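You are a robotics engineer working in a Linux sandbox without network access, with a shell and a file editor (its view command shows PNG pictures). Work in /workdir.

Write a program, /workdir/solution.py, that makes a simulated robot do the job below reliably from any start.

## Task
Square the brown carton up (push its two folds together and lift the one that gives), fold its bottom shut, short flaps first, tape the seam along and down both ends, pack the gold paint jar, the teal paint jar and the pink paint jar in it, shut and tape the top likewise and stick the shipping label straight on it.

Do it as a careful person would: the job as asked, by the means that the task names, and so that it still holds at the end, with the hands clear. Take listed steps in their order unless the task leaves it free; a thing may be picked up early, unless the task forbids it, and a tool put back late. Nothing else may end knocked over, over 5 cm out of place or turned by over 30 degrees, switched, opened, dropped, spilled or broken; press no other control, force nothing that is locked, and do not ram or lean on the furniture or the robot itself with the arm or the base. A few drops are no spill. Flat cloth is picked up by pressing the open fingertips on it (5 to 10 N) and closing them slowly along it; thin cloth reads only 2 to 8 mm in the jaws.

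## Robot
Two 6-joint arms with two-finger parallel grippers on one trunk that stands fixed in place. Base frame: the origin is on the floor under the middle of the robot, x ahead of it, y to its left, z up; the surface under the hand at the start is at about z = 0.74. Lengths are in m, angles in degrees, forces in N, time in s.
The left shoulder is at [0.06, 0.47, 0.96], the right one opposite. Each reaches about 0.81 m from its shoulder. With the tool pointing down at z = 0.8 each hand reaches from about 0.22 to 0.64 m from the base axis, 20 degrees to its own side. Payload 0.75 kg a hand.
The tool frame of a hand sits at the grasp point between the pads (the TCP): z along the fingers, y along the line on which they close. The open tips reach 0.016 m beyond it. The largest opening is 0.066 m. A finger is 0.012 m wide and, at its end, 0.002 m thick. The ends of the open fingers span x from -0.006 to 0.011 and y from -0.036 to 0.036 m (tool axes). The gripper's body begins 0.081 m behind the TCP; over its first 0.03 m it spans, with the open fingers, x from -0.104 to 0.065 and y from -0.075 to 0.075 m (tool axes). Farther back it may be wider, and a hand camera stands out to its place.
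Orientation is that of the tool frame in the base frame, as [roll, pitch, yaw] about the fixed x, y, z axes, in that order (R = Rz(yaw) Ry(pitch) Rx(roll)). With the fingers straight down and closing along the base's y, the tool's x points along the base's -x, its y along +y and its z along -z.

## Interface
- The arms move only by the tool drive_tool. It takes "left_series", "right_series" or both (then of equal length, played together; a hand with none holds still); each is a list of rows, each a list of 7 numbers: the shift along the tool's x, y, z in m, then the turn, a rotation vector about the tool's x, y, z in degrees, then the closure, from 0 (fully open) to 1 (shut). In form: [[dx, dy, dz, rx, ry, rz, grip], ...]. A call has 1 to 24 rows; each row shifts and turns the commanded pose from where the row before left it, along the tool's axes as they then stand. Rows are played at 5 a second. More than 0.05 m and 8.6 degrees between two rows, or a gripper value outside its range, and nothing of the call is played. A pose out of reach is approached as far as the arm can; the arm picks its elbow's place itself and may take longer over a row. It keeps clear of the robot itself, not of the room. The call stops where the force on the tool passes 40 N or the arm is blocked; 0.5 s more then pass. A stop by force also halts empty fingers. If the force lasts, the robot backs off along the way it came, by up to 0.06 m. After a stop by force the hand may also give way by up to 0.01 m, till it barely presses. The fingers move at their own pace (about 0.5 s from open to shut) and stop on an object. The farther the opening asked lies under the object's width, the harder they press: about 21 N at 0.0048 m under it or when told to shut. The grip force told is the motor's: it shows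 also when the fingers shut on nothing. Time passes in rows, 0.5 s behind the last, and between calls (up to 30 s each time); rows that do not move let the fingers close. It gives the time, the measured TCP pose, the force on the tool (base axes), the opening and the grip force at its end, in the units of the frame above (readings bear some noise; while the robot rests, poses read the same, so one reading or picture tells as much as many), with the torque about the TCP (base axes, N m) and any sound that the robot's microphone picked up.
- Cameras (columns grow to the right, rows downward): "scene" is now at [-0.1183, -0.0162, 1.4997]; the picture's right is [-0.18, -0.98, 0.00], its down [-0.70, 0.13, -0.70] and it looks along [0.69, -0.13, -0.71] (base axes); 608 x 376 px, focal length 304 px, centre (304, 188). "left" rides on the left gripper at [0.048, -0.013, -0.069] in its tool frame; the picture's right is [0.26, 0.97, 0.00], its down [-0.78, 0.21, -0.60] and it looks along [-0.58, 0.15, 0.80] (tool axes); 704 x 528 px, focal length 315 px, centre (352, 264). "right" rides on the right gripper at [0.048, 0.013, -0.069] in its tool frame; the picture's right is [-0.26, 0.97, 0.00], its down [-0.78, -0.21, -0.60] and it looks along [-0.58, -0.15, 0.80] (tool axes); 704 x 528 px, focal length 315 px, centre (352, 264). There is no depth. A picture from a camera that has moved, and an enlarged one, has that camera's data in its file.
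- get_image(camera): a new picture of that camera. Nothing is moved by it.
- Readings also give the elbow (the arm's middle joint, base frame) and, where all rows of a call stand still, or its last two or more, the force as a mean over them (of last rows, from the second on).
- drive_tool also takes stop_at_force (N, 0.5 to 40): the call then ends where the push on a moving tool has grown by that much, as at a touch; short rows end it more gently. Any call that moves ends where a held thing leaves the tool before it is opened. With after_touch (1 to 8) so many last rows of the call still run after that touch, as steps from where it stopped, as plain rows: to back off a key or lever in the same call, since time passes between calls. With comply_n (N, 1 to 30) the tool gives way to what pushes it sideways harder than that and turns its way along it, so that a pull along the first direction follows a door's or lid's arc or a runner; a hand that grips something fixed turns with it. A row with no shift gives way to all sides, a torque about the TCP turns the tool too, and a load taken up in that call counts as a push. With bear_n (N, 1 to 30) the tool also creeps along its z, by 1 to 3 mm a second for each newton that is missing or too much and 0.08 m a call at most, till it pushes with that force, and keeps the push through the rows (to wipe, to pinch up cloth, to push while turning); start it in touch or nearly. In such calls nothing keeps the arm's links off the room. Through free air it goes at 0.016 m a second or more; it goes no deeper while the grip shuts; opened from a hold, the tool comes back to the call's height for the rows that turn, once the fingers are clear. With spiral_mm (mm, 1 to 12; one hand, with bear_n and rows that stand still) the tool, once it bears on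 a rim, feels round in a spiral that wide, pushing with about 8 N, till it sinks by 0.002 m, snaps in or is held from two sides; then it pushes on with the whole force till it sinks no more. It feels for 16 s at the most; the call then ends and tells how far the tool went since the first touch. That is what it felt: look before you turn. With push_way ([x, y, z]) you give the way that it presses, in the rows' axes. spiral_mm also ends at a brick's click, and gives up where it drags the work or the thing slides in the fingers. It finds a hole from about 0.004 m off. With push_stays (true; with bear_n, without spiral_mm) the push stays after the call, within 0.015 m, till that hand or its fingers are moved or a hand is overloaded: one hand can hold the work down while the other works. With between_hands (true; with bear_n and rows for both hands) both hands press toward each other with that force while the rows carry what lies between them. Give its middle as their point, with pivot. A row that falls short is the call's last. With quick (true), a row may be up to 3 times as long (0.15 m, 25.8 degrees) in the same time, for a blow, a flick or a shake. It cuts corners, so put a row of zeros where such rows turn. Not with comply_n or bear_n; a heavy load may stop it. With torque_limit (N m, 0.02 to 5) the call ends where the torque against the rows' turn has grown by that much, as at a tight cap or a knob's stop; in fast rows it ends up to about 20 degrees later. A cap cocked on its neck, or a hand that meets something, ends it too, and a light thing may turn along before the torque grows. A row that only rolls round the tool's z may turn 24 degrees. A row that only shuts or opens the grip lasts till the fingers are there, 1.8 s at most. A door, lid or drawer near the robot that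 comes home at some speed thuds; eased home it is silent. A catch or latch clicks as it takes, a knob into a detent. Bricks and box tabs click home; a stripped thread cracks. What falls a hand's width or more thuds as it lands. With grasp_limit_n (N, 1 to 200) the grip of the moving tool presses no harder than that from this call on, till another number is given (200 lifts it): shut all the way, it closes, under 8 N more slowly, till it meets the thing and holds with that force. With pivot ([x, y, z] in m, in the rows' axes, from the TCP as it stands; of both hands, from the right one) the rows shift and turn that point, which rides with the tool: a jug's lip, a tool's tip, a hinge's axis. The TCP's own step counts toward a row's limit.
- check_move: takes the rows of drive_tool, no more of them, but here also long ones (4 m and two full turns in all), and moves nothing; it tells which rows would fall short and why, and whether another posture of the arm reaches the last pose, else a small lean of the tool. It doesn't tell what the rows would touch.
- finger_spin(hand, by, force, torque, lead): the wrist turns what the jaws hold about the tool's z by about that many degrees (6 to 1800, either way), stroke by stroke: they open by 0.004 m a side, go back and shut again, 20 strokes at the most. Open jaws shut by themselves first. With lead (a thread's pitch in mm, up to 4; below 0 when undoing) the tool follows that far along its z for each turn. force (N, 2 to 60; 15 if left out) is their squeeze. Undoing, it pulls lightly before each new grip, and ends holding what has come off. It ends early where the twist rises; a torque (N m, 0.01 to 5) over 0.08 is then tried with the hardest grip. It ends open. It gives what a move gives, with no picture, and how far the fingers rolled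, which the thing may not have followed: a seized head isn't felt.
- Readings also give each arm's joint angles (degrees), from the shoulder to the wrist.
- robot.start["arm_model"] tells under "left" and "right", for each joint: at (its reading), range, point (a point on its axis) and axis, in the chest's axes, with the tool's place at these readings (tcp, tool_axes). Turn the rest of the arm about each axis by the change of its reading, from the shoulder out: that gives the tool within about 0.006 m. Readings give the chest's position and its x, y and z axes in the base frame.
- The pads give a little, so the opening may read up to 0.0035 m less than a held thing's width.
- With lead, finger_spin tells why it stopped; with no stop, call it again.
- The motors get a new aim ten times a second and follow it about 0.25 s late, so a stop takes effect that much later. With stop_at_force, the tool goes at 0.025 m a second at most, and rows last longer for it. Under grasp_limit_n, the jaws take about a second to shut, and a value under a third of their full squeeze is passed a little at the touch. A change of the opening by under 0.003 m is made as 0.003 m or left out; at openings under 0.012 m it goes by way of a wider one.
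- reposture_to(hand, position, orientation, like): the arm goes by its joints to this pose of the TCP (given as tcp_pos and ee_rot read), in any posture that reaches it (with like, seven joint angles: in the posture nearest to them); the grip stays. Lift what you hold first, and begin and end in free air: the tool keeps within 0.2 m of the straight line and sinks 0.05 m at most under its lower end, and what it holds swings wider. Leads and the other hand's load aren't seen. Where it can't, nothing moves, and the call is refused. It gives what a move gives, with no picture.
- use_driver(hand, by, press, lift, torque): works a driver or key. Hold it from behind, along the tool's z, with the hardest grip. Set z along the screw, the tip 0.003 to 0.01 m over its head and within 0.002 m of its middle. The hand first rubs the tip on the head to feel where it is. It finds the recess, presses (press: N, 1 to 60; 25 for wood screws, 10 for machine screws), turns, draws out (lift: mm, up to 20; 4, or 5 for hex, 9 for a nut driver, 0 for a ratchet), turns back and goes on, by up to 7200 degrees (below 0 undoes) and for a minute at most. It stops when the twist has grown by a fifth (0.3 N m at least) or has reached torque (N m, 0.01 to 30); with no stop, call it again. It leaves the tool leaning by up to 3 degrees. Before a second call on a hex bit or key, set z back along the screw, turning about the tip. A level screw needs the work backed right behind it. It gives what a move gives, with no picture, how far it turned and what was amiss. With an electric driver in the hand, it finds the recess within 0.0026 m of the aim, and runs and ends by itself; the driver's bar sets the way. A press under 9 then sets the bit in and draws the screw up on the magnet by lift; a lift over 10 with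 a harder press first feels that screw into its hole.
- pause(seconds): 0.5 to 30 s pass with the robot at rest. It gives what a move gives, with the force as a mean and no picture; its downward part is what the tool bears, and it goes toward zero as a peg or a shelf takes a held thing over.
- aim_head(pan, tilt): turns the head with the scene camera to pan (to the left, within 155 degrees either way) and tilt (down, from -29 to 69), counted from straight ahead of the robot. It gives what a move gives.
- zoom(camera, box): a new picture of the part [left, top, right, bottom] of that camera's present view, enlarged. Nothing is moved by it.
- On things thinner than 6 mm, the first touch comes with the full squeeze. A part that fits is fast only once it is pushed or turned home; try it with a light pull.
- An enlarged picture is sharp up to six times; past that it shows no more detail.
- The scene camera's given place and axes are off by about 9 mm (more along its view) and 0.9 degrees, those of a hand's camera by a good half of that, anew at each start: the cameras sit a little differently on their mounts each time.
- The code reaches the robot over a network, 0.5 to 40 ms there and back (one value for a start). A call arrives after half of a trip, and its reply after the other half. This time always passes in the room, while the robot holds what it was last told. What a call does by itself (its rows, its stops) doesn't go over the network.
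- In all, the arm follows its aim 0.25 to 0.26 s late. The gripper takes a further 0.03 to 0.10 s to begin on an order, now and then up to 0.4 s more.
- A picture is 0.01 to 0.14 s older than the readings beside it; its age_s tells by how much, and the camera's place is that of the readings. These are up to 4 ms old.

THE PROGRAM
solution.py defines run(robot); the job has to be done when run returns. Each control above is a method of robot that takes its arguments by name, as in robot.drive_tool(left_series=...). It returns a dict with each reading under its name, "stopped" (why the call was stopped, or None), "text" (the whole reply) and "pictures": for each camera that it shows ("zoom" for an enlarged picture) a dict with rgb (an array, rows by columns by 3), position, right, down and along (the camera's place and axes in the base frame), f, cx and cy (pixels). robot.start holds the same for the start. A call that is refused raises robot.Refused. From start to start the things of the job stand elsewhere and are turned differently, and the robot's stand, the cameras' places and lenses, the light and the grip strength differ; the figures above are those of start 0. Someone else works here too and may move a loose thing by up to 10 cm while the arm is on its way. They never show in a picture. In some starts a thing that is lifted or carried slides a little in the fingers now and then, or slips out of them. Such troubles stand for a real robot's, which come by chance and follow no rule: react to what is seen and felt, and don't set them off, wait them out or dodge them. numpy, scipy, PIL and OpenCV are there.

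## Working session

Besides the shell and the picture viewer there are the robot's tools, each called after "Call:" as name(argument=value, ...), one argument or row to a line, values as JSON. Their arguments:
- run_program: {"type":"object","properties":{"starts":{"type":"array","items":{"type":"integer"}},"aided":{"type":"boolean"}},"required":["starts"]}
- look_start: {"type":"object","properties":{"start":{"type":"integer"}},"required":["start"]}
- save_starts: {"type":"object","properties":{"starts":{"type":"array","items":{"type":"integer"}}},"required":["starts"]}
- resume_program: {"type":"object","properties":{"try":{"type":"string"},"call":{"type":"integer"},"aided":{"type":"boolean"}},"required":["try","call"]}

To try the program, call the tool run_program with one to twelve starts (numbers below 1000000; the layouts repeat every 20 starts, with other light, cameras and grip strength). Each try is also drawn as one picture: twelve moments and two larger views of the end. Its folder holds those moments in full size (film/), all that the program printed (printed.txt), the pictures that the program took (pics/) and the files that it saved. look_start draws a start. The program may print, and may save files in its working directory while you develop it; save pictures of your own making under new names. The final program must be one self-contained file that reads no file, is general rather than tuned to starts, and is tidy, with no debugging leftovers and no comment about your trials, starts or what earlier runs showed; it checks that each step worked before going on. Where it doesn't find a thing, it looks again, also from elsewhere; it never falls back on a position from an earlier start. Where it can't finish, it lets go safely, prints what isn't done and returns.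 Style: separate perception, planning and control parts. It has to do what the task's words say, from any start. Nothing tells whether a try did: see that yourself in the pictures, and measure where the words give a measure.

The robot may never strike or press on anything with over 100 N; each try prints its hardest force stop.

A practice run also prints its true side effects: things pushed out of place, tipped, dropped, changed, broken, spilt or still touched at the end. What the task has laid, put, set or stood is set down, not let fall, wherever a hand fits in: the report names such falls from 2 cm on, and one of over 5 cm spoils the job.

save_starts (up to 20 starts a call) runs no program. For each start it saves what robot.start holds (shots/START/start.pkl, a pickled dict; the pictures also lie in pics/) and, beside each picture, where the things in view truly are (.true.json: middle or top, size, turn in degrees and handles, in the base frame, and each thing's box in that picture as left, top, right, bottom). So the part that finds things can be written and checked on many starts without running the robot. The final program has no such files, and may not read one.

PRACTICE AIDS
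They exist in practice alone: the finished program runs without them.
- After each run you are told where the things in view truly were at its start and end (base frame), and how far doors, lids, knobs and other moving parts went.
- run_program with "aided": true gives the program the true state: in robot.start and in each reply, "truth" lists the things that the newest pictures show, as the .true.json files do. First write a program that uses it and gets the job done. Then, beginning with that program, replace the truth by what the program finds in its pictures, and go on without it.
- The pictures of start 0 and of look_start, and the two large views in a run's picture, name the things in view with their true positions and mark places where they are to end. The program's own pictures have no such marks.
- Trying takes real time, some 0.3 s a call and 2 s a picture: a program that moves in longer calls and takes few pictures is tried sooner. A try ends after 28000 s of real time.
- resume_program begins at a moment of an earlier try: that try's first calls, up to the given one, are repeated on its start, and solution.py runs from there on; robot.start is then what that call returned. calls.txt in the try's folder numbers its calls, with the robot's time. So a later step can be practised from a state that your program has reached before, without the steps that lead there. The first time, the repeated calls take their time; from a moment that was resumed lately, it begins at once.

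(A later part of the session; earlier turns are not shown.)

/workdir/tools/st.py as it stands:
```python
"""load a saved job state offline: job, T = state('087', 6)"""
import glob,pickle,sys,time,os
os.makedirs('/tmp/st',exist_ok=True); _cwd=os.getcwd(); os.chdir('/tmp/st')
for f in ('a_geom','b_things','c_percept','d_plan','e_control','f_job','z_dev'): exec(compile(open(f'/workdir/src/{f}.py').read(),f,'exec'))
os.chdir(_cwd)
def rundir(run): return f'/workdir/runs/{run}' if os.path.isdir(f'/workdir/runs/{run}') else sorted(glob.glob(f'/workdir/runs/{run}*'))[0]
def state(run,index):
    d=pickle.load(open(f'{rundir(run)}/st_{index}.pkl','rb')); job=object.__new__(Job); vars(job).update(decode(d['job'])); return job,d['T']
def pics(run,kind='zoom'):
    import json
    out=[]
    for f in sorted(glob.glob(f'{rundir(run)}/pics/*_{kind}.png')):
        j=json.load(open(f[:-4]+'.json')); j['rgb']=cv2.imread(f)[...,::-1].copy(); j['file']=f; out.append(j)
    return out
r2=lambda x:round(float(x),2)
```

```bash
cd /workdir; head -c 29000 src/f_job.py
```

```text
# =====================================================================================================
# The job
# =====================================================================================================

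ATTEMPTS = 4


def seen(thing, name):
    if thing is None:
        raise Trouble(f"the {name} is not to be seen")
    return thing


def require(condition, complaint):
    if not condition:
        raise Trouble(complaint)


def is_near(carton, other):
    return norm(carton.p - other.p) < 0.015 and abs(carton.heading - other.heading) < 6


class Job:
    """Each step begins and ends with the arms parked, looks before it acts and checks what came of it."""

    def __init__(self, robot):
        self.arms, self.eyes = Arms(robot), Eyes(robot)
        self.carton = Carton(0.35, -0.1, roll=LYING, skew=FLAT_SKEW)
        self.jars, self.packed, self.overbends = {}, [], list(OVERBENT_SKEWS)
        self.gun = self.gun_home = self.grip = self.jar_home = self.label = self.overview = None
        self.furniture, self.table_edge, self.gun_drift = [], 0.0, np.zeros(3)

    def steps(self):
        return [("look over the table", self.survey),
                *((f"move the {colour} jar aside", self.clear_jar, colour) for colour in JARS),
                ("open the carton", self.open_carton),
                ("stand the carton up", self.stand_up),
                ("square the carton", self.set_square),
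                ("fold the bottom's short flaps", self.fold_shorts),
                ("shut and tape the bottom", self.shut_and_tape),
                ("tip the carton on its side", self.tip_over),
                ("stand the carton on its bottom", self.stand_up),
                *((f"pack the {colour} jar", self.pack_jar, colour) for colour in JARS),
                ("set the carton for taping", self.set_square),
                ("fold the top's short flaps", self.fold_shorts),
                ("shut and tape the top", self.shut_and_tape),
                ("stick the label on", self.stick_label),
                ("leave the tape gun in its place", self.tidy_gun)]

    # ----- looking ------------------------------------------------------------------------------------

    def room(self, *more):
        jars = [part for colour, jar in self.jars.items() if colour not in self.packed for part in placed(jar, JAR)]
        shape = self.furniture + placed(self.label, FEEDER) + placed(self.gun or self.gun_home, GUN) + jars + list(more)
        return Room(shape, self.table_edge)

    def find(self, name, finder, radius, near):
        """Looks with the head and, if that won't do, with each hand that has nothing else to do."""
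        found = self.eyes.find(finder, radius, near)
        for hand in self.arms.parked():
            if found is None:
                self.arms.approach(OPEN, **{hand: [lookout(hand)]})
                found = finder(self.eyes.from_hand(hand))
                self.arms.park(hand)
        return seen(found, name)

    def see_carton(self, *others):
        """Finds the carton, in the state that it should be in or with one of these changes."""
        states = dict.fromkeys([self.carton, *(self.carton.but(**changes) for changes in others)])
        self.carton = self.find("carton", lambda view: find_carton(view, *states), 0.27, self.carton.p)
        return self.carton

    def glimpse_carton(self):
        """With the hands over it. Gives the view too."""
        view = self.eyes.close_up(self.carton.p, 0.27)
        return fit_carton(view, view.evidence("brown"), self.carton)[0], view

    def carton_stayed(self):
        carton, view = self.glimpse_carton()
        require(is_near(carton, self.carton), "the carton was moved")
        return view

    def see_jar(self, colour):
        near = self.jars[colour].p if colour in self.jars else None
        self.jars[colour] = self.find(f"{colour} jar", lambda view: find_jar(view, colour), 0.16, near)
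        return self.jars[colour].p

    def see_gun(self):
        self.gun = self.find("tape gun", find_gun, 0.25, self.gun and self.gun.p)
        return self.gun

    def see_grip(self):
        tool = self.arms.pose("right")
        view = self.eyes.close_up(tool @ SWUNG_GRIP.inverse() @ (-0.1, 0.03, 0), 0.17)
        self.grip = seen(find_grip(view, tool), "tape gun in the hand")

    def see_label(self):
        near = self.label and self.label.p
        self.label = self.find("label on its feeder", lambda view: find_label(view, FEEDER_TOP, near=near), 0.14, near)
        return self.label

    def survey(self):
        self.arms.park()
        ahead = self.eyes.calibrate()
        self.overview = self.eyes.wide(30, 55)
        self.table_edge = find_table_edge(ahead)
        leaflet = find_leaflet(ahead, self.table_edge)
        self.furniture = cloths(self.overview) + (placed(leaflet, LEAFLET_BULK) if leaflet else [])
        for colour in JARS:
            if (jar := find_jar(ahead, colour)) is not None:
                self.jars[colour] = jar
        self.label, self.gun = find_label(ahead, FEEDER_TOP), find_gun(ahead)
        self.see_label()
        self.gun_home = self.see_gun()

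    # ----- the jars -----------------------------------------------------------------------------------

    def take_jar(self, colour, grip, later):
        """Takes the jar by its lid; grip gives the hand's pose for a jar's foot and a height above it."""
        arms, foot = self.arms, self.jars[colour].p
        arms.approach(OPEN, left=[grip(foot, 0.1), grip(foot, 0), *later])
        arms.move(left=grip(foot, 0.04))
        arms.settle("left")
        jar = find_jar(self.eyes.past_open_fingers(arms.pose("left")), colour, foot)
        require(jar is not None and norm(jar.p - foot) < 0.04, "the jar was moved")
        foot = jar.p
        arms.move(left=[grip(foot, 0.04), grip(foot, 0.03), grip(foot, 0), SHUT, SHUT], step=0.015)
        arms.hold("left", "jar")
        self.jar_home = grip(foot, 0)
        return foot

    def clear_jar(self, colour):
        foot = self.see_jar(colour)
        if foot[1] > 0.3:
            return
        spot = seen(plan_parking(self.room(), lambda point: bare_table(self.overview, point), foot), "free place for a jar")
        tilt = tilt_for("left", foot, spot)

        def grip(place, up):
            return jar_grip(place, bearing("left", place), tilt, up)

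        foot = self.take_jar(colour, grip, [grip(spot, 0)])
        self.arms.move(left=[grip(foot, 0.085), grip(spot, 0.085)])
        self.jars[colour] = Pose(spot)
        self.set_jar_down(grip(spot, 0))
        self.arms.park("left")

    def set_jar_down(self, grip):
        self.arms.move(left=grip.shifted(0, 0, 0.02))
        self.arms.move(left=[grip.shifted(0, 0, -0.003), OPEN, OPEN, grip.shifted(0, 0, 0.05)], step=0.01)

    def pack_jar(self, colour):
        carton, foot, berth = self.see_carton(), self.see_jar(colour), BERTHS[len(self.packed)]
        require(norm((foot - carton.p)[:2]) > 0.09, "the jar is in the carton, but not in its place")
        entry, end = berth[:2]
        azimuth = plan_jar_azimuth(self.room(), carton, berth, foot)

        def grip(place, up):
            return jar_grip(place, azimuth, berth[3], up)

        way = [grip(foot, 0.19), in_berth(carton, berth, entry, 0.19)]
        self.take_jar(colour, grip, way)
        self.arms.move(left=way)
        self.arms.settle("left")
        hanging = way[-1].p - (JAR_GRIP + 0.004) * UP
        miss = seen(find_carried_jar(self.carton_stayed(), colour, hanging), "jar in the hand") - hanging
        aim = carton.at(carton.place - 0.85 * miss)
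        self.arms.move(left=[in_berth(aim, berth, entry, up) for up in (0.17, 0.035)], step=0.02)
        self.arms.move(left=[in_berth(aim, berth, spot, 0.011) for spot in (entry, end)], step=0.006)
        self.arms.move(left=[in_berth(aim, berth, end, -0.002), closure(0.058)], step=0.004)
        self.arms.move(left=[in_berth(aim, berth, spot, up) for spot, up in ((end, 0.036), (entry, 0.056), (entry, 0.16))],
                       step=0.015)
        require(lies_in(self.eyes.from_hand("left"), colour, carton), "the jar is not in the carton")
        self.packed.append(colour)
        self.arms.park("left")

    # ----- squaring the carton up ---------------------------------------------------------------------

    def clamp_folds(self, floor, stances):
        """Puts the shut fingers against both folds. Gives, for each hand, the carton's floor as that hand feels it."""
        arms = self.arms

        def beside(z, floors):
            return both(lambda hand: beside_fold(floors[hand], hand, 0.018, z[hand] if isinstance(z, dict) else z, stances))

        floors = both(lambda hand: floor)
        arms.approach(SHUT, **both(lambda hand: [beside(z, floors)[hand] for z in (0.07, 0)]))
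        self.carton_stayed()
        arms.move(**beside(0.022, floors))
        arms.settle(*HANDS)
        arms.move(**beside(0.012, floors))
        arms.feel(0.035, left=-UP, right=-UP)
        floors = both(lambda hand: floor.shifted(0, 0, arms.tip(hand)[2] - TABLE))
        require(all(abs(each.p[2] - TABLE) < 0.018 for each in floors.values()), "a hand came down on something")
        arms.move(**beside({"left": 0.0005, "right": 0.0065}, floors), step=0.005)
        arms.feel(0.04, together=True, **both(lambda hand: -SIDE[hand] * floor.R[:, 1]))
        return both(lambda hand: floors[hand] @ Pose(
            (0, (floor.inverse() @ arms.tip(hand))[1] - fold_y(hand) - SIDE[hand] * 0.0013, 0)))

    def slide_flat(self, room, flat, goal):
        stances, along = plan_sliding(room, flat, goal)
        self.clamp_folds(flat.floor @ Pose((along, 0, 0)), stances)
        held = both(lambda hand: flat.floor.inverse() @ self.arms.want(hand).shifted(0, 0, 0.001))
        self.carton = goal
        self.arms.move(**both(lambda hand: [step.floor @ held[hand] for step in turning(flat, goal)]), step=0.012, swing=3)
        self.arms.move(**both(lambda hand: [goal.floor @ held[hand].shifted(0, SIDE[hand] * 0.024, up) for up in (0, 0.04)]))
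        self.arms.park()
        require(norm(self.see_carton().p - goal.p) < 0.03, "the carton did not slide along")

    def prise(self, floor, height, force):
        """Pushes the right fold at that height and lifts it. Gives the height and the push with which it gave, or None."""
        arms, z, push = self.arms, height, 0.01

        def span():
            return norm(arms.tip("left") - arms.tip("right"))

        for _ in range(4):
            arms.move(right=[on_arc(floor, 0, y, z=z + up) for y, up in ((-0.012, 0.004), (-0.012, 0), (0.006, 0))], step=0.005)
            miss = (floor.inverse() @ arms.tip("right"))[2] - height
            if abs(miss) < 0.0005:
                break
            z -= 0.7 * miss
        while True:
            arms.move(right=on_arc(floor, 0, push, z=z + 0.015), step=0.004)
            missing = force + arms.force("right") @ floor.R[:, 1]
            if missing < 2 or push > 0.04:
                break
            push += np.clip(missing / 2000, 0.002, 0.006)
        flat = span()
        arms.move(right=[on_arc(floor, 14, push - 0.001, z=z), on_arc(floor, 23, push - 0.006, z=z)], step=0.008)
        if flat - span() > 0.003:
            return z, push
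        arms.move(right=[on_arc(floor, 14, push - 0.006, z=z), on_arc(floor, 4, 0.004, z=z)], step=0.008)
        return None

    def open_carton(self):
        """Slides the flat carton to where both hands get at it, pushes its folds together and bends it past square."""
        arms, room = self.arms, self.room()
        if self.see_carton({"skew": FLAT_SKEW}).skew < 50:
            return
        goal, along = plan_opening(room, self.carton)
        if goal is not self.carton:
            self.slide_flat(room, self.carton, goal)
        flat = self.carton
        floors = self.clamp_folds(flat.floor @ Pose((along, 0, 0)), OPENING_STANCES)
        arms.move(left=beside_fold(floors["left"], "left", 0, -0.0005))
        tries = (self.prise(floors["right"], height, force) for height, force in
                 ((0.007, 22), (0.0083, 22), (0.0057, 22), (0.0043, 22), (0.0075, 28), (0.0095, 28), (0.005, 28)))
        z, push = seen(next(filter(None, tries), None), "fold that gives")

        def right(*points):
            return [on_arc(floors["right"], *point, z=z) for point in points]

        def left(*points):
            return [raising(floors["left"], *point) for point in points]

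        arms.move(right=right((32, push / 2), (45, 0.007), (58, 0.005, 0.002), (66, 0.003, 0.003), (80, 0.002, 0.003)), step=0.008)
        arms.move(left=left((80, 0.015), (80, 0.035), (80, 0.06)), step=0.006)
        arms.move(left=left((92, 0.06), (104, 0.06), (115, 0.06), (104, 0.045), (92, 0.02), (80, 0)),
                  right=right(*((angle, 0.002, 0.004) for angle in (92, 104, 115, 104, 92, 80))), step=0.008)
        arms.move(right=right((66, 0.002, 0.003), (58, 0, 0.002), (50, -0.004), (50, -0.03)), step=0.008)
        arms.move(left=beside_fold(floors["left"], "left", 0.025, 0.02))
        arms.park()
        self.carton = flat.skewed(LEANING_SKEW)
        require(abs(self.see_carton().skew) < 50, "the carton fell flat again")

    def shove(self, lying, by):
        arms, hand = self.arms, "left" if lying.y > 0 else "right"
        way = [shoving(lying, *point) for point in ((-0.02, 0.05), (-0.02,), (by,), (by - 0.02,), (by - 0.02, 0.05))]
        arms.approach(OPEN, **{hand: way})
        self.carton_stayed()
        self.carton = shoved(lying, by)
        arms.move(**{hand: way}, step=0.012)
        arms.park(hand)
        return self.see_carton()

    def stand_up(self):
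        arms, room, lying = self.arms, self.room(), self.see_carton({"roll": LYING})
        if lying.roll == STANDING:
            return
        by, _ = plan_shove(room, lying)
        lying = self.shove(lying, by) if by else lying
        standing = plan_standing(room, lying)
        way_to, way_round = standing_up(lying, standing)
        arms.approach(OPEN, left=way_to + way_round)
        arms.move(left=way_to[1])
        arms.settle("left")
        self.carton_stayed()
        arms.move(left=[way_to[2], SHUT, SHUT, *way_round[:2]], step=0.01, swing=5)
        arms.hold("left", "carton")
        self.carton = standing
        arms.move(left=way_round[2:], step=0.012, swing=5)
        arms.feel(0.05, left=-UP)
        arms.move(left=[OPEN, OPEN, arms.want("left").shifted(0, 0, 0.055)], step=0.012)
        arms.park("left")
        require(self.see_carton({"roll": LYING}).roll == STANDING, "the carton does not stand")

    def set_square(self):
        """Holds the standing carton by its short flaps, bends out what skew it has and carries it to where it is taped."""
        arms, carton, room = self.arms, self.see_carton(), self.room()
        goal = plan_taping(room, carton.but(skew=0.0) if carton.may_shear else carton)
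        way = turning(carton, goal, 4)
        if carton.skew > SQUARE_SKEW and self.overbends:
            overbent = plan_overbending(room, carton, self.overbends[0])
            way = turning(carton, overbent) + turning(overbent, goal)

        def held(hand):
            return [by_short_flap(step, hand, 10).shifted(0, 0, 0.004) for step in way] + [by_short_flap(goal, hand, 7)]

        arms.approach(OPEN, **both(lambda hand: [by_short_flap(carton, hand, 7, 0.06, 10), *held(hand)]))
        arms.move(**both(lambda hand: by_short_flap(carton, hand, 7, 0.045, 10)))
        arms.settle(*HANDS)
        self.carton_stayed()
        arms.move(**both(lambda hand: [by_short_flap(carton, hand, 7, 0, 10), SHUT, SHUT]), step=0.01)
        for hand in HANDS:
            arms.hold(hand, "carton")
        arms.move(**both(held), step=0.012, swing=4)
        del self.overbends[:1]
        arms.move(**both(lambda hand: [OPEN, OPEN, by_short_flap(goal, hand, 7, 0.06, 10)]), step=0.012)
        arms.park()
        self.carton = goal
        skew = self.see_carton().skew
        require(abs(skew) <= SQUARE_SKEW * (1 if skew > 0 and self.overbends else 2), "the carton is not square")

    def tip_over(self):
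        """A quarter turn between the fingertips of both hands."""
        arms, first = self.arms, self.see_carton({"roll": UPSIDE_DOWN})
        if first.roll == LYING:
            return
        last, slopes = plan_hug(self.room(), first)
        gaps = both(lambda hand: 0.0)

        def hugging(*points):
            return both(lambda hand: [hug(carton, hand, slopes[hand], gaps[hand] + gap, lift) for carton, gap, lift in points])

        way = [(step, -0.002, lift) for step, lift in zip(turning(first, last), HUG_LIFTS)]
        arms.approach(SHUT, **hugging((first, 0.04, 0.08), *way))
        arms.move(**hugging((first, 0.04, 0), (first, 0.018, 0)))
        arms.settle(*HANDS)
        self.carton_stayed()
        inward = both(lambda hand: SIDE[hand] * first.pose.R[:, 0])
        arms.feel(0.04, together=True, **inward)
        gaps = both(lambda hand: (hugging((first, 0, 0))[hand][0].p - arms.want(hand).p) @ inward[hand])
        arms.move(**hugging((first, -0.002, 0)))
        self.carton = last
        arms.move(**hugging(*way, (last, -0.002, 0.002)), step=0.02, swing=7, between_hands=True, bear_n=9)
        arms.move(**hugging((last, 0.05, 0.002)), step=0.008)
        arms.move(**hugging((last, 0.06, 0.1)))
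        arms.park()
        require(self.see_carton({"roll": UPSIDE_DOWN}).roll == LYING, "the carton does not lie on its side")

    # ----- shutting and taping ------------------------------------------------------------------------

    def fold_shorts(self):
        """Pushes both short flaps in, then breaks their creases by pinching each against its wall."""
        arms, carton = self.arms, self.see_carton()

        def pushing(*points):
            return both(lambda hand: [push_short(carton, hand, *point) for point in points])

        def pinching(*points):
            return both(lambda hand: [astride(carton, hand, *point) if isinstance(point, tuple) else point for point in points])

        arms.approach(closure(PUSHING_GAP), **pushing((-15, 0.06), (115,)))
        arms.move(**pushing((-15, 0.04)))
        arms.settle(*HANDS)
        self.carton_stayed()
        arms.move(**pushing(*((angle,) for angle in (-15, 0, 15, 30, 45, 60, 75, 90, 103, 116, 90, 60)), (45, 0.03)), step=0.008)
        self.carton = carton.but(flaps=(60, 0))
        arms.move(**pinching((-0.02, 0.065), OPEN, (-0.01, 0.055)), step=0.015)
        arms.move(**pinching((-0.012, 0.01), (-0.016, -0.025), closure(0.04), (-0.008, -0.025), closure(0.025), (-0.004, -0.025),
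                             SHUT, SHUT), step=0.008)
        pinched = all(0.0025 < arms.opening(hand) < 0.011 for hand in HANDS)
        arms.move(**pinching(closure(0.03), (-0.01, -0.025), OPEN, (-0.016, -0.025), (-0.016, 0.09)), step=0.008)
        arms.park()
        self.carton = carton.but(flaps=SHORTS_IN)
        require(pinched, "a short flap was not pinched")

    def fold_longs(self, carton):
        """Both hands fold the long flaps to a roof; the left one, its jaws astride the ridge, presses that flat and holds it."""
        arms, angles = self.arms, (-18, 0, 12, 24, 36, 48, 58)
        left = [push_long(carton, "left", angle + np.interp(angle, (0, 24), (0, 8))) for angle in angles]
        right = [push_long(carton, "right", angle) for angle in angles]
        arms.approach({"left": OPEN, "right": closure(HOLDING_GAP)}, left=[left[0].shifted(0.06 * UP), *left, on_seam(carton, 0, 0)],
                      right=[right[0].shifted(0.06 * UP), *right])
        arms.move(left=left[0].shifted(0.04 * UP), right=right[0].shifted(0.04 * UP))
        arms.settle(*HANDS)
        self.carton_stayed()
        arms.move(left=left, right=right, step=0.007)
        arms.move(left=[on_seam(carton, -0.004, 0.024), on_seam(carton, -0.002, 0.012)], step=0.006, swing=4)
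        arms.move(right=right[-1] @ Pose((0, 0, -0.07)), step=0.012)
        arms.move(left=(on_seam(carton, 0, -0.014), closure(HOLDING_GAP)), step=0.006)
        arms.park("right")
        self.carton = carton.but(flaps=FLAPS_SHUT, skew=0.0)
        return self.see_carton()

    def hover_over_gun(self):
        """Gives the gun once it has stayed where it was seen. If someone has moved it, that is its place from then on."""
        for _ in range(ATTEMPTS):
            before, gun = self.gun, self.see_gun()
            if before is not None and norm(gun.p - before.p) > 0.025:
                self.gun_home = gun
            down, rise, _ = gun_pickup(gun)
            self.arms.approach(OPEN, right=[down[0].shifted(0, 0, 0.04), *down, *rise])
            self.arms.move(right=down[0].toward(down[1], 0.15))
            self.arms.settle("right")
            if filled(self.eyes.close_up(gun.p, 0.25), "vivid", placed(gun, GUN_ROLL + GUN_RED)) > 0.7:
                return gun
            self.arms.park("right")
        raise Trouble("the tape gun does not stay in its place")

    def take_gun(self):
        arms = self.arms
        down, rise, spin = gun_pickup(self.hover_over_gun())
        self.gun = None
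        arms.move(right=down[1], step=0.015)
        pressed = max(0.0, -arms.lag("right")[2] - 0.003)
        arms.move(right=[down[1].shifted(0, 0, pressed), SHUT, SHUT])
        arms.hold("right", "tape gun")
        arms.move(right=rise, step=0.015)
        arms.move(right=spin, step=0.025, swing=7)

    def return_gun(self):
        """Allows for how far from its place the gun ended before."""
        arms = self.arms
        down, rise, spin = gun_pickup(self.gun_home.shifted(-self.gun_drift), askew=10)
        way = spin[::-1] + [rise[-1], down[1].shifted(0, 0, 0.07)]
        arms.glide(right=[posture_for("right", way + [down[1]])])
        arms.move(right=way[1:], step=0.025, swing=7)
        arms.move(right=down[1].shifted(0, 0, 0.002), step=0.008)
        arms.move(right=[OPEN, OPEN, down[0], down[0].shifted(0, 0, 0.05)], step=0.015)
        arms.park("right")
        self.gun = self.gun_home
        self.gun_drift = np.clip(self.gun_drift + self.see_gun() @ GUN_MIDDLE - self.gun_home @ GUN_MIDDLE, -0.03, 0.03)

    def tidy_gun(self):
        def in_place():
            off = self.gun_home.inverse() @ self.gun
            return norm(off @ GUN_MIDDLE - GUN_MIDDLE) < 0.038 and abs(off.yaw) < 26

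        if not in_place():
            self.take_gun()
            self.return_gun()
        require(in_place(), "the tape gun is not back in its place")

    def roll(self, carton, *points, step=0.005):
        """Takes the roller through the points and gives what was heard: the tape rips wherever it takes hold."""
        heard = len(self.arms.sounds)
        self.arms.move(right=[taping(carton, self.grip, *point) for point in points], step=step, swing=3)
        return self.arms.sounds[heard:]

    def press(self, carton, points, where, firm=lambda: False):
        """Goes on through the points till the tape takes hold or the push is firm, and gives that point."""
        point = next((point for point in points if "rip" in self.roll(carton, point) or firm()), None)
        require(point is not None, f"the tape did not stick to the {where}")
        return point

    def tape_far_wall(self, carton):
        """Presses the tape on, rolls it down the wall and up to the edge, and ends over the top.

        The later the wall is met, the farther out and the lower the roller is than it looks. Gives by how much.
        """
        roll, self.grip = partial(self.roll, carton), SWUNG_GRIP
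        self.arms.glide(right=[posture_for("right", [taping(carton, self.grip, *point) for point in TAPE_ROUTE])])
        roll((0.16, 0.04, -20), step=0.02)
        self.see_grip()
        roll((0.16, 0.04, -25), (0.155, -0.01, -25), step=0.02)
        self.see_grip()
        roll((0.15, -0.015, -25))
        along, *_ = self.press(carton, [(u, -0.015, -25) for u in np.arange(0.118, 0.07, -0.005)], "far wall")
        late = 0.85 * (0.107 - along)
        for push in (0.004, 0.009, 0.014):
            roll((along - push, late - 0.018, -25), (along - push, late - 0.032, -25))
            roll((along - push, late - 0.016, -25))
            held = "rip" in roll((along - push, late + 0.018, -25))
            roll((0.13 - late, late + 0.024, -25), step=0.01)
            if held:
                break
            roll((0.145, 0.02, -25), (0.14, late - 0.018, -25), step=0.01)
        roll((0.13, 0.04, -20), (0.112, 0.045, -5), (0.1, 0.045, 8), step=0.01)
        return late

    def tape_top(self, carton, late):
        """On the way the left hand leaves the seam to the roller and rests lightly beside it."""
        arms, roll = self.arms, partial(self.roll, carton)

        def press(points):
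            return self.press(carton, points, "top", lambda: arms.lag("right")[2] < free - 0.0095)

        def roll_to(along, z):
            return press([(along - late, z - deeper, 8) for deeper in (0, 0.005, 0.01)])[1]

        self.see_grip()
        roll((0.092 - late, 0.03, 8), step=0.01)
        free = arms.lag("right")[2]
        along, z, _ = press([(0.092 - late - 0.002 * k, 0.008 - 0.005 * k, 8) for k in range(7)])
        roll((along, z - 0.005, 8))
        z = roll_to(0.04, z - 0.005)
        arms.move(left=[arms.want("left").shifted(0, 0, 0.03), SHUT, beside_seam(carton, -0.04, 0.08, 0.045),
                        beside_seam(carton, 0, 0.08, 0.04)], step=0.015)
        z = roll_to(-0.03, roll_to(0.005, z))
        arms.move(left=[beside_seam(carton, 0, 0.05, up) for up in (0.038, 0.025)], step=0.008)
        for _ in range(2):
            arms.feel(0.05, left=-UP)
        roll((-0.102 - late, roll_to(-0.065, z), 8))
        roll((-0.105 - late, 0.03, 8), (-0.12, 0.033, 25), (-0.138, 0.028, 50), (-0.137, 0.015, 64), step=0.008)

    def tape_near_wall(self, carton, began):
        """Dabs lower and lower till the tape takes hold, which may be on the edge, and rolls it down from a little below that.

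        Gives whether the tape has held together till it got round the edge.
        """
        roll = partial(self.roll, carton)

        def dabs():
            for height in drop + vec(0.006, -0.006, -0.018):
                roll((-0.137, height + 0.012, 68), (-0.132, height - 0.004, 68), step=0.008)
                yield from ((-0.105 + 0.01 * k, height + 0.0055 * k, 70 + 2 * k, 0.003 + 0.004 * k) for k in range(3))

        self.see_grip()
        drop = unseen_drop(carton, self.arms.pose("right") @ self.grip.inverse())
        along, z, *stance = self.press(carton, dabs(), "near wall")
        whole = "snap" not in self.arms.sounds[began:]
        roll((-0.137, z - 0.004, 68), (-0.132, z - 0.022, 68), step=0.008)
        any("snap" in roll((along + 0.003, z - down, *stance)) for down in (0.018, 0.033, 0.046, 0.058))
        roll((-0.13, 0, 68), (-0.15, 0.04, 40), (-0.16, 0.06, 15), step=0.01)
        roll((-0.1, 0.1, 0), (0.06, 0.12, -10), step=0.02)
        return whole

    def shut_and_tape(self):
        arms, carton = self.arms, self.fold_longs(self.see_carton({"flaps": SHORTS_IN}, {"flaps": HALF_SHUT}))
        self.take_gun()
        late = self.tape_far_wall(carton)
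        began = len(arms.sounds)
        self.tape_top(carton, late)
        whole = self.tape_near_wall(carton, began)
        arms.move(left=[beside_seam(carton, 0, 0.055, 0.028), (beside_seam(carton, 0, 0.06, 0.05), OPEN), OPEN], step=0.01)
        arms.park("left")
        self.return_gun()
        carton = self.see_carton({"flaps": HALF_SHUT})
        require(whole, "the tape tore off")
        require(is_taped(self.eyes.close_up(carton.p, 0.18), carton), "the tape does not run along the seam and down the wall")
        if carton.is_tube:
            self.carton = lying_after(carton)

    # ----- the label ----------------------------------------------------------------------------------

    def take_label(self, label, tilt, azimuth):
        """Feels for the feeder's top and front, then pinches the end that juts out. Gives what the arm's reading is off by."""
        arms, off = self.arms, np.zeros(3)

        def grip(**offsets):
            return label_grip(label.shifted(off), tilt, azimuth=azimuth, **offsets)

        arms.approach(SHUT, left=label_route(label, self.carton, tilt, azimuth))
        arms.move(left=grip(along=0.03, up=0.04))
        arms.settle("left")
        arms.move(left=grip(along=0.03, up=0.02), step=0.008)
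        arms.feel(0.05, left=-UP)
        off += UP * (arms.tip("left")[2] - FEEDER_TOP - 0.007)
        arms.move(left=[grip(along=0.03, up=0.015), grip(along=-0.045, up=0.015), closure(0.035), grip(along=-0.045)], step=0.015)
        arms.settle("left")
        arms.move(left=grip(along=0.004), step=0.008)
        arms.feel(0.045, left=label.R[:, 0])
        off += label.R[:, 0] * ((arms.pose("left").p - grip().p) @ label.R[:, 0] - 0.0195)
        arms.move(left=[grip(along=0.003), SHUT, SHU
```

```bash
cd /workdir; tail -c +28900 src/f_job.py; cat /tmp/sl.py
```

```text
("left").p - grip().p) @ label.R[:, 0] - 0.0195)
        arms.move(left=[grip(along=0.003), SHUT, SHUT], step=0.008)
        arms.move(left=[grip(along=-back, up=up) for back, up in
                        ((0, 0.008), (0.01, 0.015), (0.03, 0.02), (0.06, 0.03), (0.11, 0.05))], step=0.005)
        arms.move(left=grip(along=-0.11, up=0.11))
        return off

    def aim_label(self, correction, azimuth):
        """Holds the label over the carton and sets it straight by eye. Gives the correction to the hand's pose for that."""
        for _ in range(ATTEMPTS):
            shown = label_shown(self.carton)
            self.arms.move(left=laying(shown, correction, azimuth), step=0.012, swing=4)
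            self.arms.settle("left")
            carton, _ = self.glimpse_carton()
            if not is_near(carton, self.carton):
                self.carton = carton
                continue
            miss = seen(find_hanging_label(self.eyes.close_up(carton.rim.p, 0.14), label_pinch(shown)), "label in the hand")
            correction = miss.inverse() @ correction
            if norm(miss.p) < 0.005 and norm(turn_of(miss.R)) < 3.5:
                break
        return correction

    def stick_label(self):
        """The left hand lays the label on, far end first; the right one tacks that end and then presses the rest down."""
        arms, label, carton = self.arms, self.see_label(), self.see_carton()
        room = Room(self.furniture + [carton.shape.reshape(-1, 3)], self.table_edge)
        tilt, azimuth = plan_label(room, label, carton)
        correction = self.aim_label(Pose(self.take_label(label, tilt, azimuth) @ label.R), azimuth)
        place = label_place(self.carton)

        def grips(*points):
            return [laying(place, correction, azimuth, *point) for point in points]

        arms.move(left=grips((0.017, 0.07), (0.015, 0.05), (0.011, 0.04), (0.007, 0.028), (0.004, 0.015), (0.003, 0.01)), step=0.005)
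        arms.feel(0.03, left=-UP)
        arms.move(left=arms.want("left").shifted(0, 0, 0.005))
        arms.approach(SHUT, right=[on_label(place, 0.04, 0, 0.05)])
        arms.move(right=on_label(place, 0.04, 0, 0.018))
        arms.feel(0.04, right=-UP)
        down = (place.inverse() @ arms.want("right") @ FINGERTIP)[2] - 0.001
        arms.move(left=[(arms.want("left").shifted(0, 0, 0.005), closure(0.012)), *grips((-0.012, 0.01), (-0.04, 0.014))], step=0.005)
        arms.move(left=grips((-0.08, 0.05)))
        arms.park("left")
        for spot in ((0, 0), (-0.04, 0.02), (-0.04, -0.018), (0.04, -0.018), (0.04, 0.02)):
            arms.move(right=[arms.want("right").shifted(0, 0, 0.02), *(on_label(place, *spot, z) for z in (down + 0.02, down))], step=0.008)
        arms.move(right=arms.want("right").shifted(0, 0, 0.04))
        arms.park("right")
        stuck = find_label(self.eyes.close_up(place.p, 0.14), place.p[2], (place.yaw,), place.p)
        require(stuck is not None and abs(wrap(stuck.yaw - place.yaw, 180)) < 10 and norm(stuck.p - place.p) < 0.02,
                "the label is not straight on the carton")

    # ----- the whole ----------------------------------------------------------------------------------

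    def let_go(self):
        """Puts back a jar or the tape gun, leaves anything else where it is, and parks the arms."""
        arms = self.arms
        arms.relax()
        if arms.holds("right") == "tape gun":
            arms.move(right=arms.want("right").shifted(unit(arms.want("right").p - self.carton.p) * 0.03 + 0.08 * UP), step=0.015)
        if arms.holds("left") == "jar":
            height = max(arms.want("left").p[2], self.jar_home.p[2] + 0.19)
            arms.move(left=[Pose((*pose.p[:2], height), pose.R) for pose in (arms.want("left"), self.jar_home)])
            self.set_jar_down(self.jar_home)
        free = [hand for hand in HANDS if arms.holds(hand) != "tape gun" and hand not in arms.parked()]
        if free:
            arms.move(**{hand: [closure(min(FULL_OPENING, arms.opening(hand) + 0.008))] * 2 for hand in free})
            with suppress(Trouble):
                arms.move(**{hand: arms.want(hand) @ Pose((0, 0, -0.04)) for hand in free}, step=0.012)
            arms.park(*free)
        if arms.holds("right"):
            self.return_gun()

    def succeeds(self, name, step, *arguments):
        try:
            step(*arguments)
            return True
        except (Trouble, self.arms.robot.Refused) as trouble:
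            print(f"Trying to {name}: {trouble}.")
            return False

    def attempt(self, *step):
        for _ in range(ATTEMPTS):
            if self.succeeds(*step):
                return True
            if not any(self.succeeds("let go", self.let_go) for _ in range(ATTEMPTS)):
                break
        return False


def run(robot):
    job = Job(robot)
    steps = job.steps()
    while steps and job.attempt(*steps[0]):
        del steps[0]
    print("Not done: " + ", ".join(name for name, *_ in steps) + "." if steps else "The carton is packed, taped and labelled.")
exec(open('tools/st.py').read())
import glob,re
for f in sorted(glob.glob('runs/10[3-8]_*/log.txt')+glob.glob('runs/110_*/log.txt')):
    t=open(f).read(); m=re.search(r'plan_sliding.*\} (-?[\d.]+) strain ([\d.]+)',t)
    if not m or abs(float(m[1]))<0.036 or float(m[2])>5: continue
    d=f.split('/')[1]
    job,_=state(d,4)
    s=t[t.index('=== 4 '):]; c=re.search(r'saw carton \[(-?\d+) (-?\d+)\] h(-?[\d.]+)',s); g=re.search(r'plan_opening C\[(-?\d+) (-?\d+)\]h(-?\d+)',s)
    flat=Carton(int(c[1])/1e3,int(c[2])/1e3,float(c[3]),roll=LYING,skew=FLAT_SKEW); goal=flat.at(vec(int(g[1])/1e3,int(g[2])/1e3,int(g[3])))
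    room=job.room()
    out=[]
    for lim,w in ((0.1,0.04),(0.07,0.035),(0.08,0.04)):
        def sliding_strain(room, flat, goal, stances, along):
            floors = [carton.floor @ Pose((along, 0, 0)) for carton in (flat, goal)]
            return shortfall(lim - abs(along), w) + room.both(lambda hand: [beside_fold(floor, hand, 0.016, 0, stances) for floor in floors])
        st,al=plan_sliding(room,flat,goal)
        out.append(f"L{st['left'][0]:.0f}/{st['left'][1]} R{st['right'][0]:.0f} al{al:.3f} s{sliding_strain(room,flat,goal,st,al)-shortfall(lim-abs(al),w):.2f}")
    print(d,c[0][11:],' | '.join(out))
```

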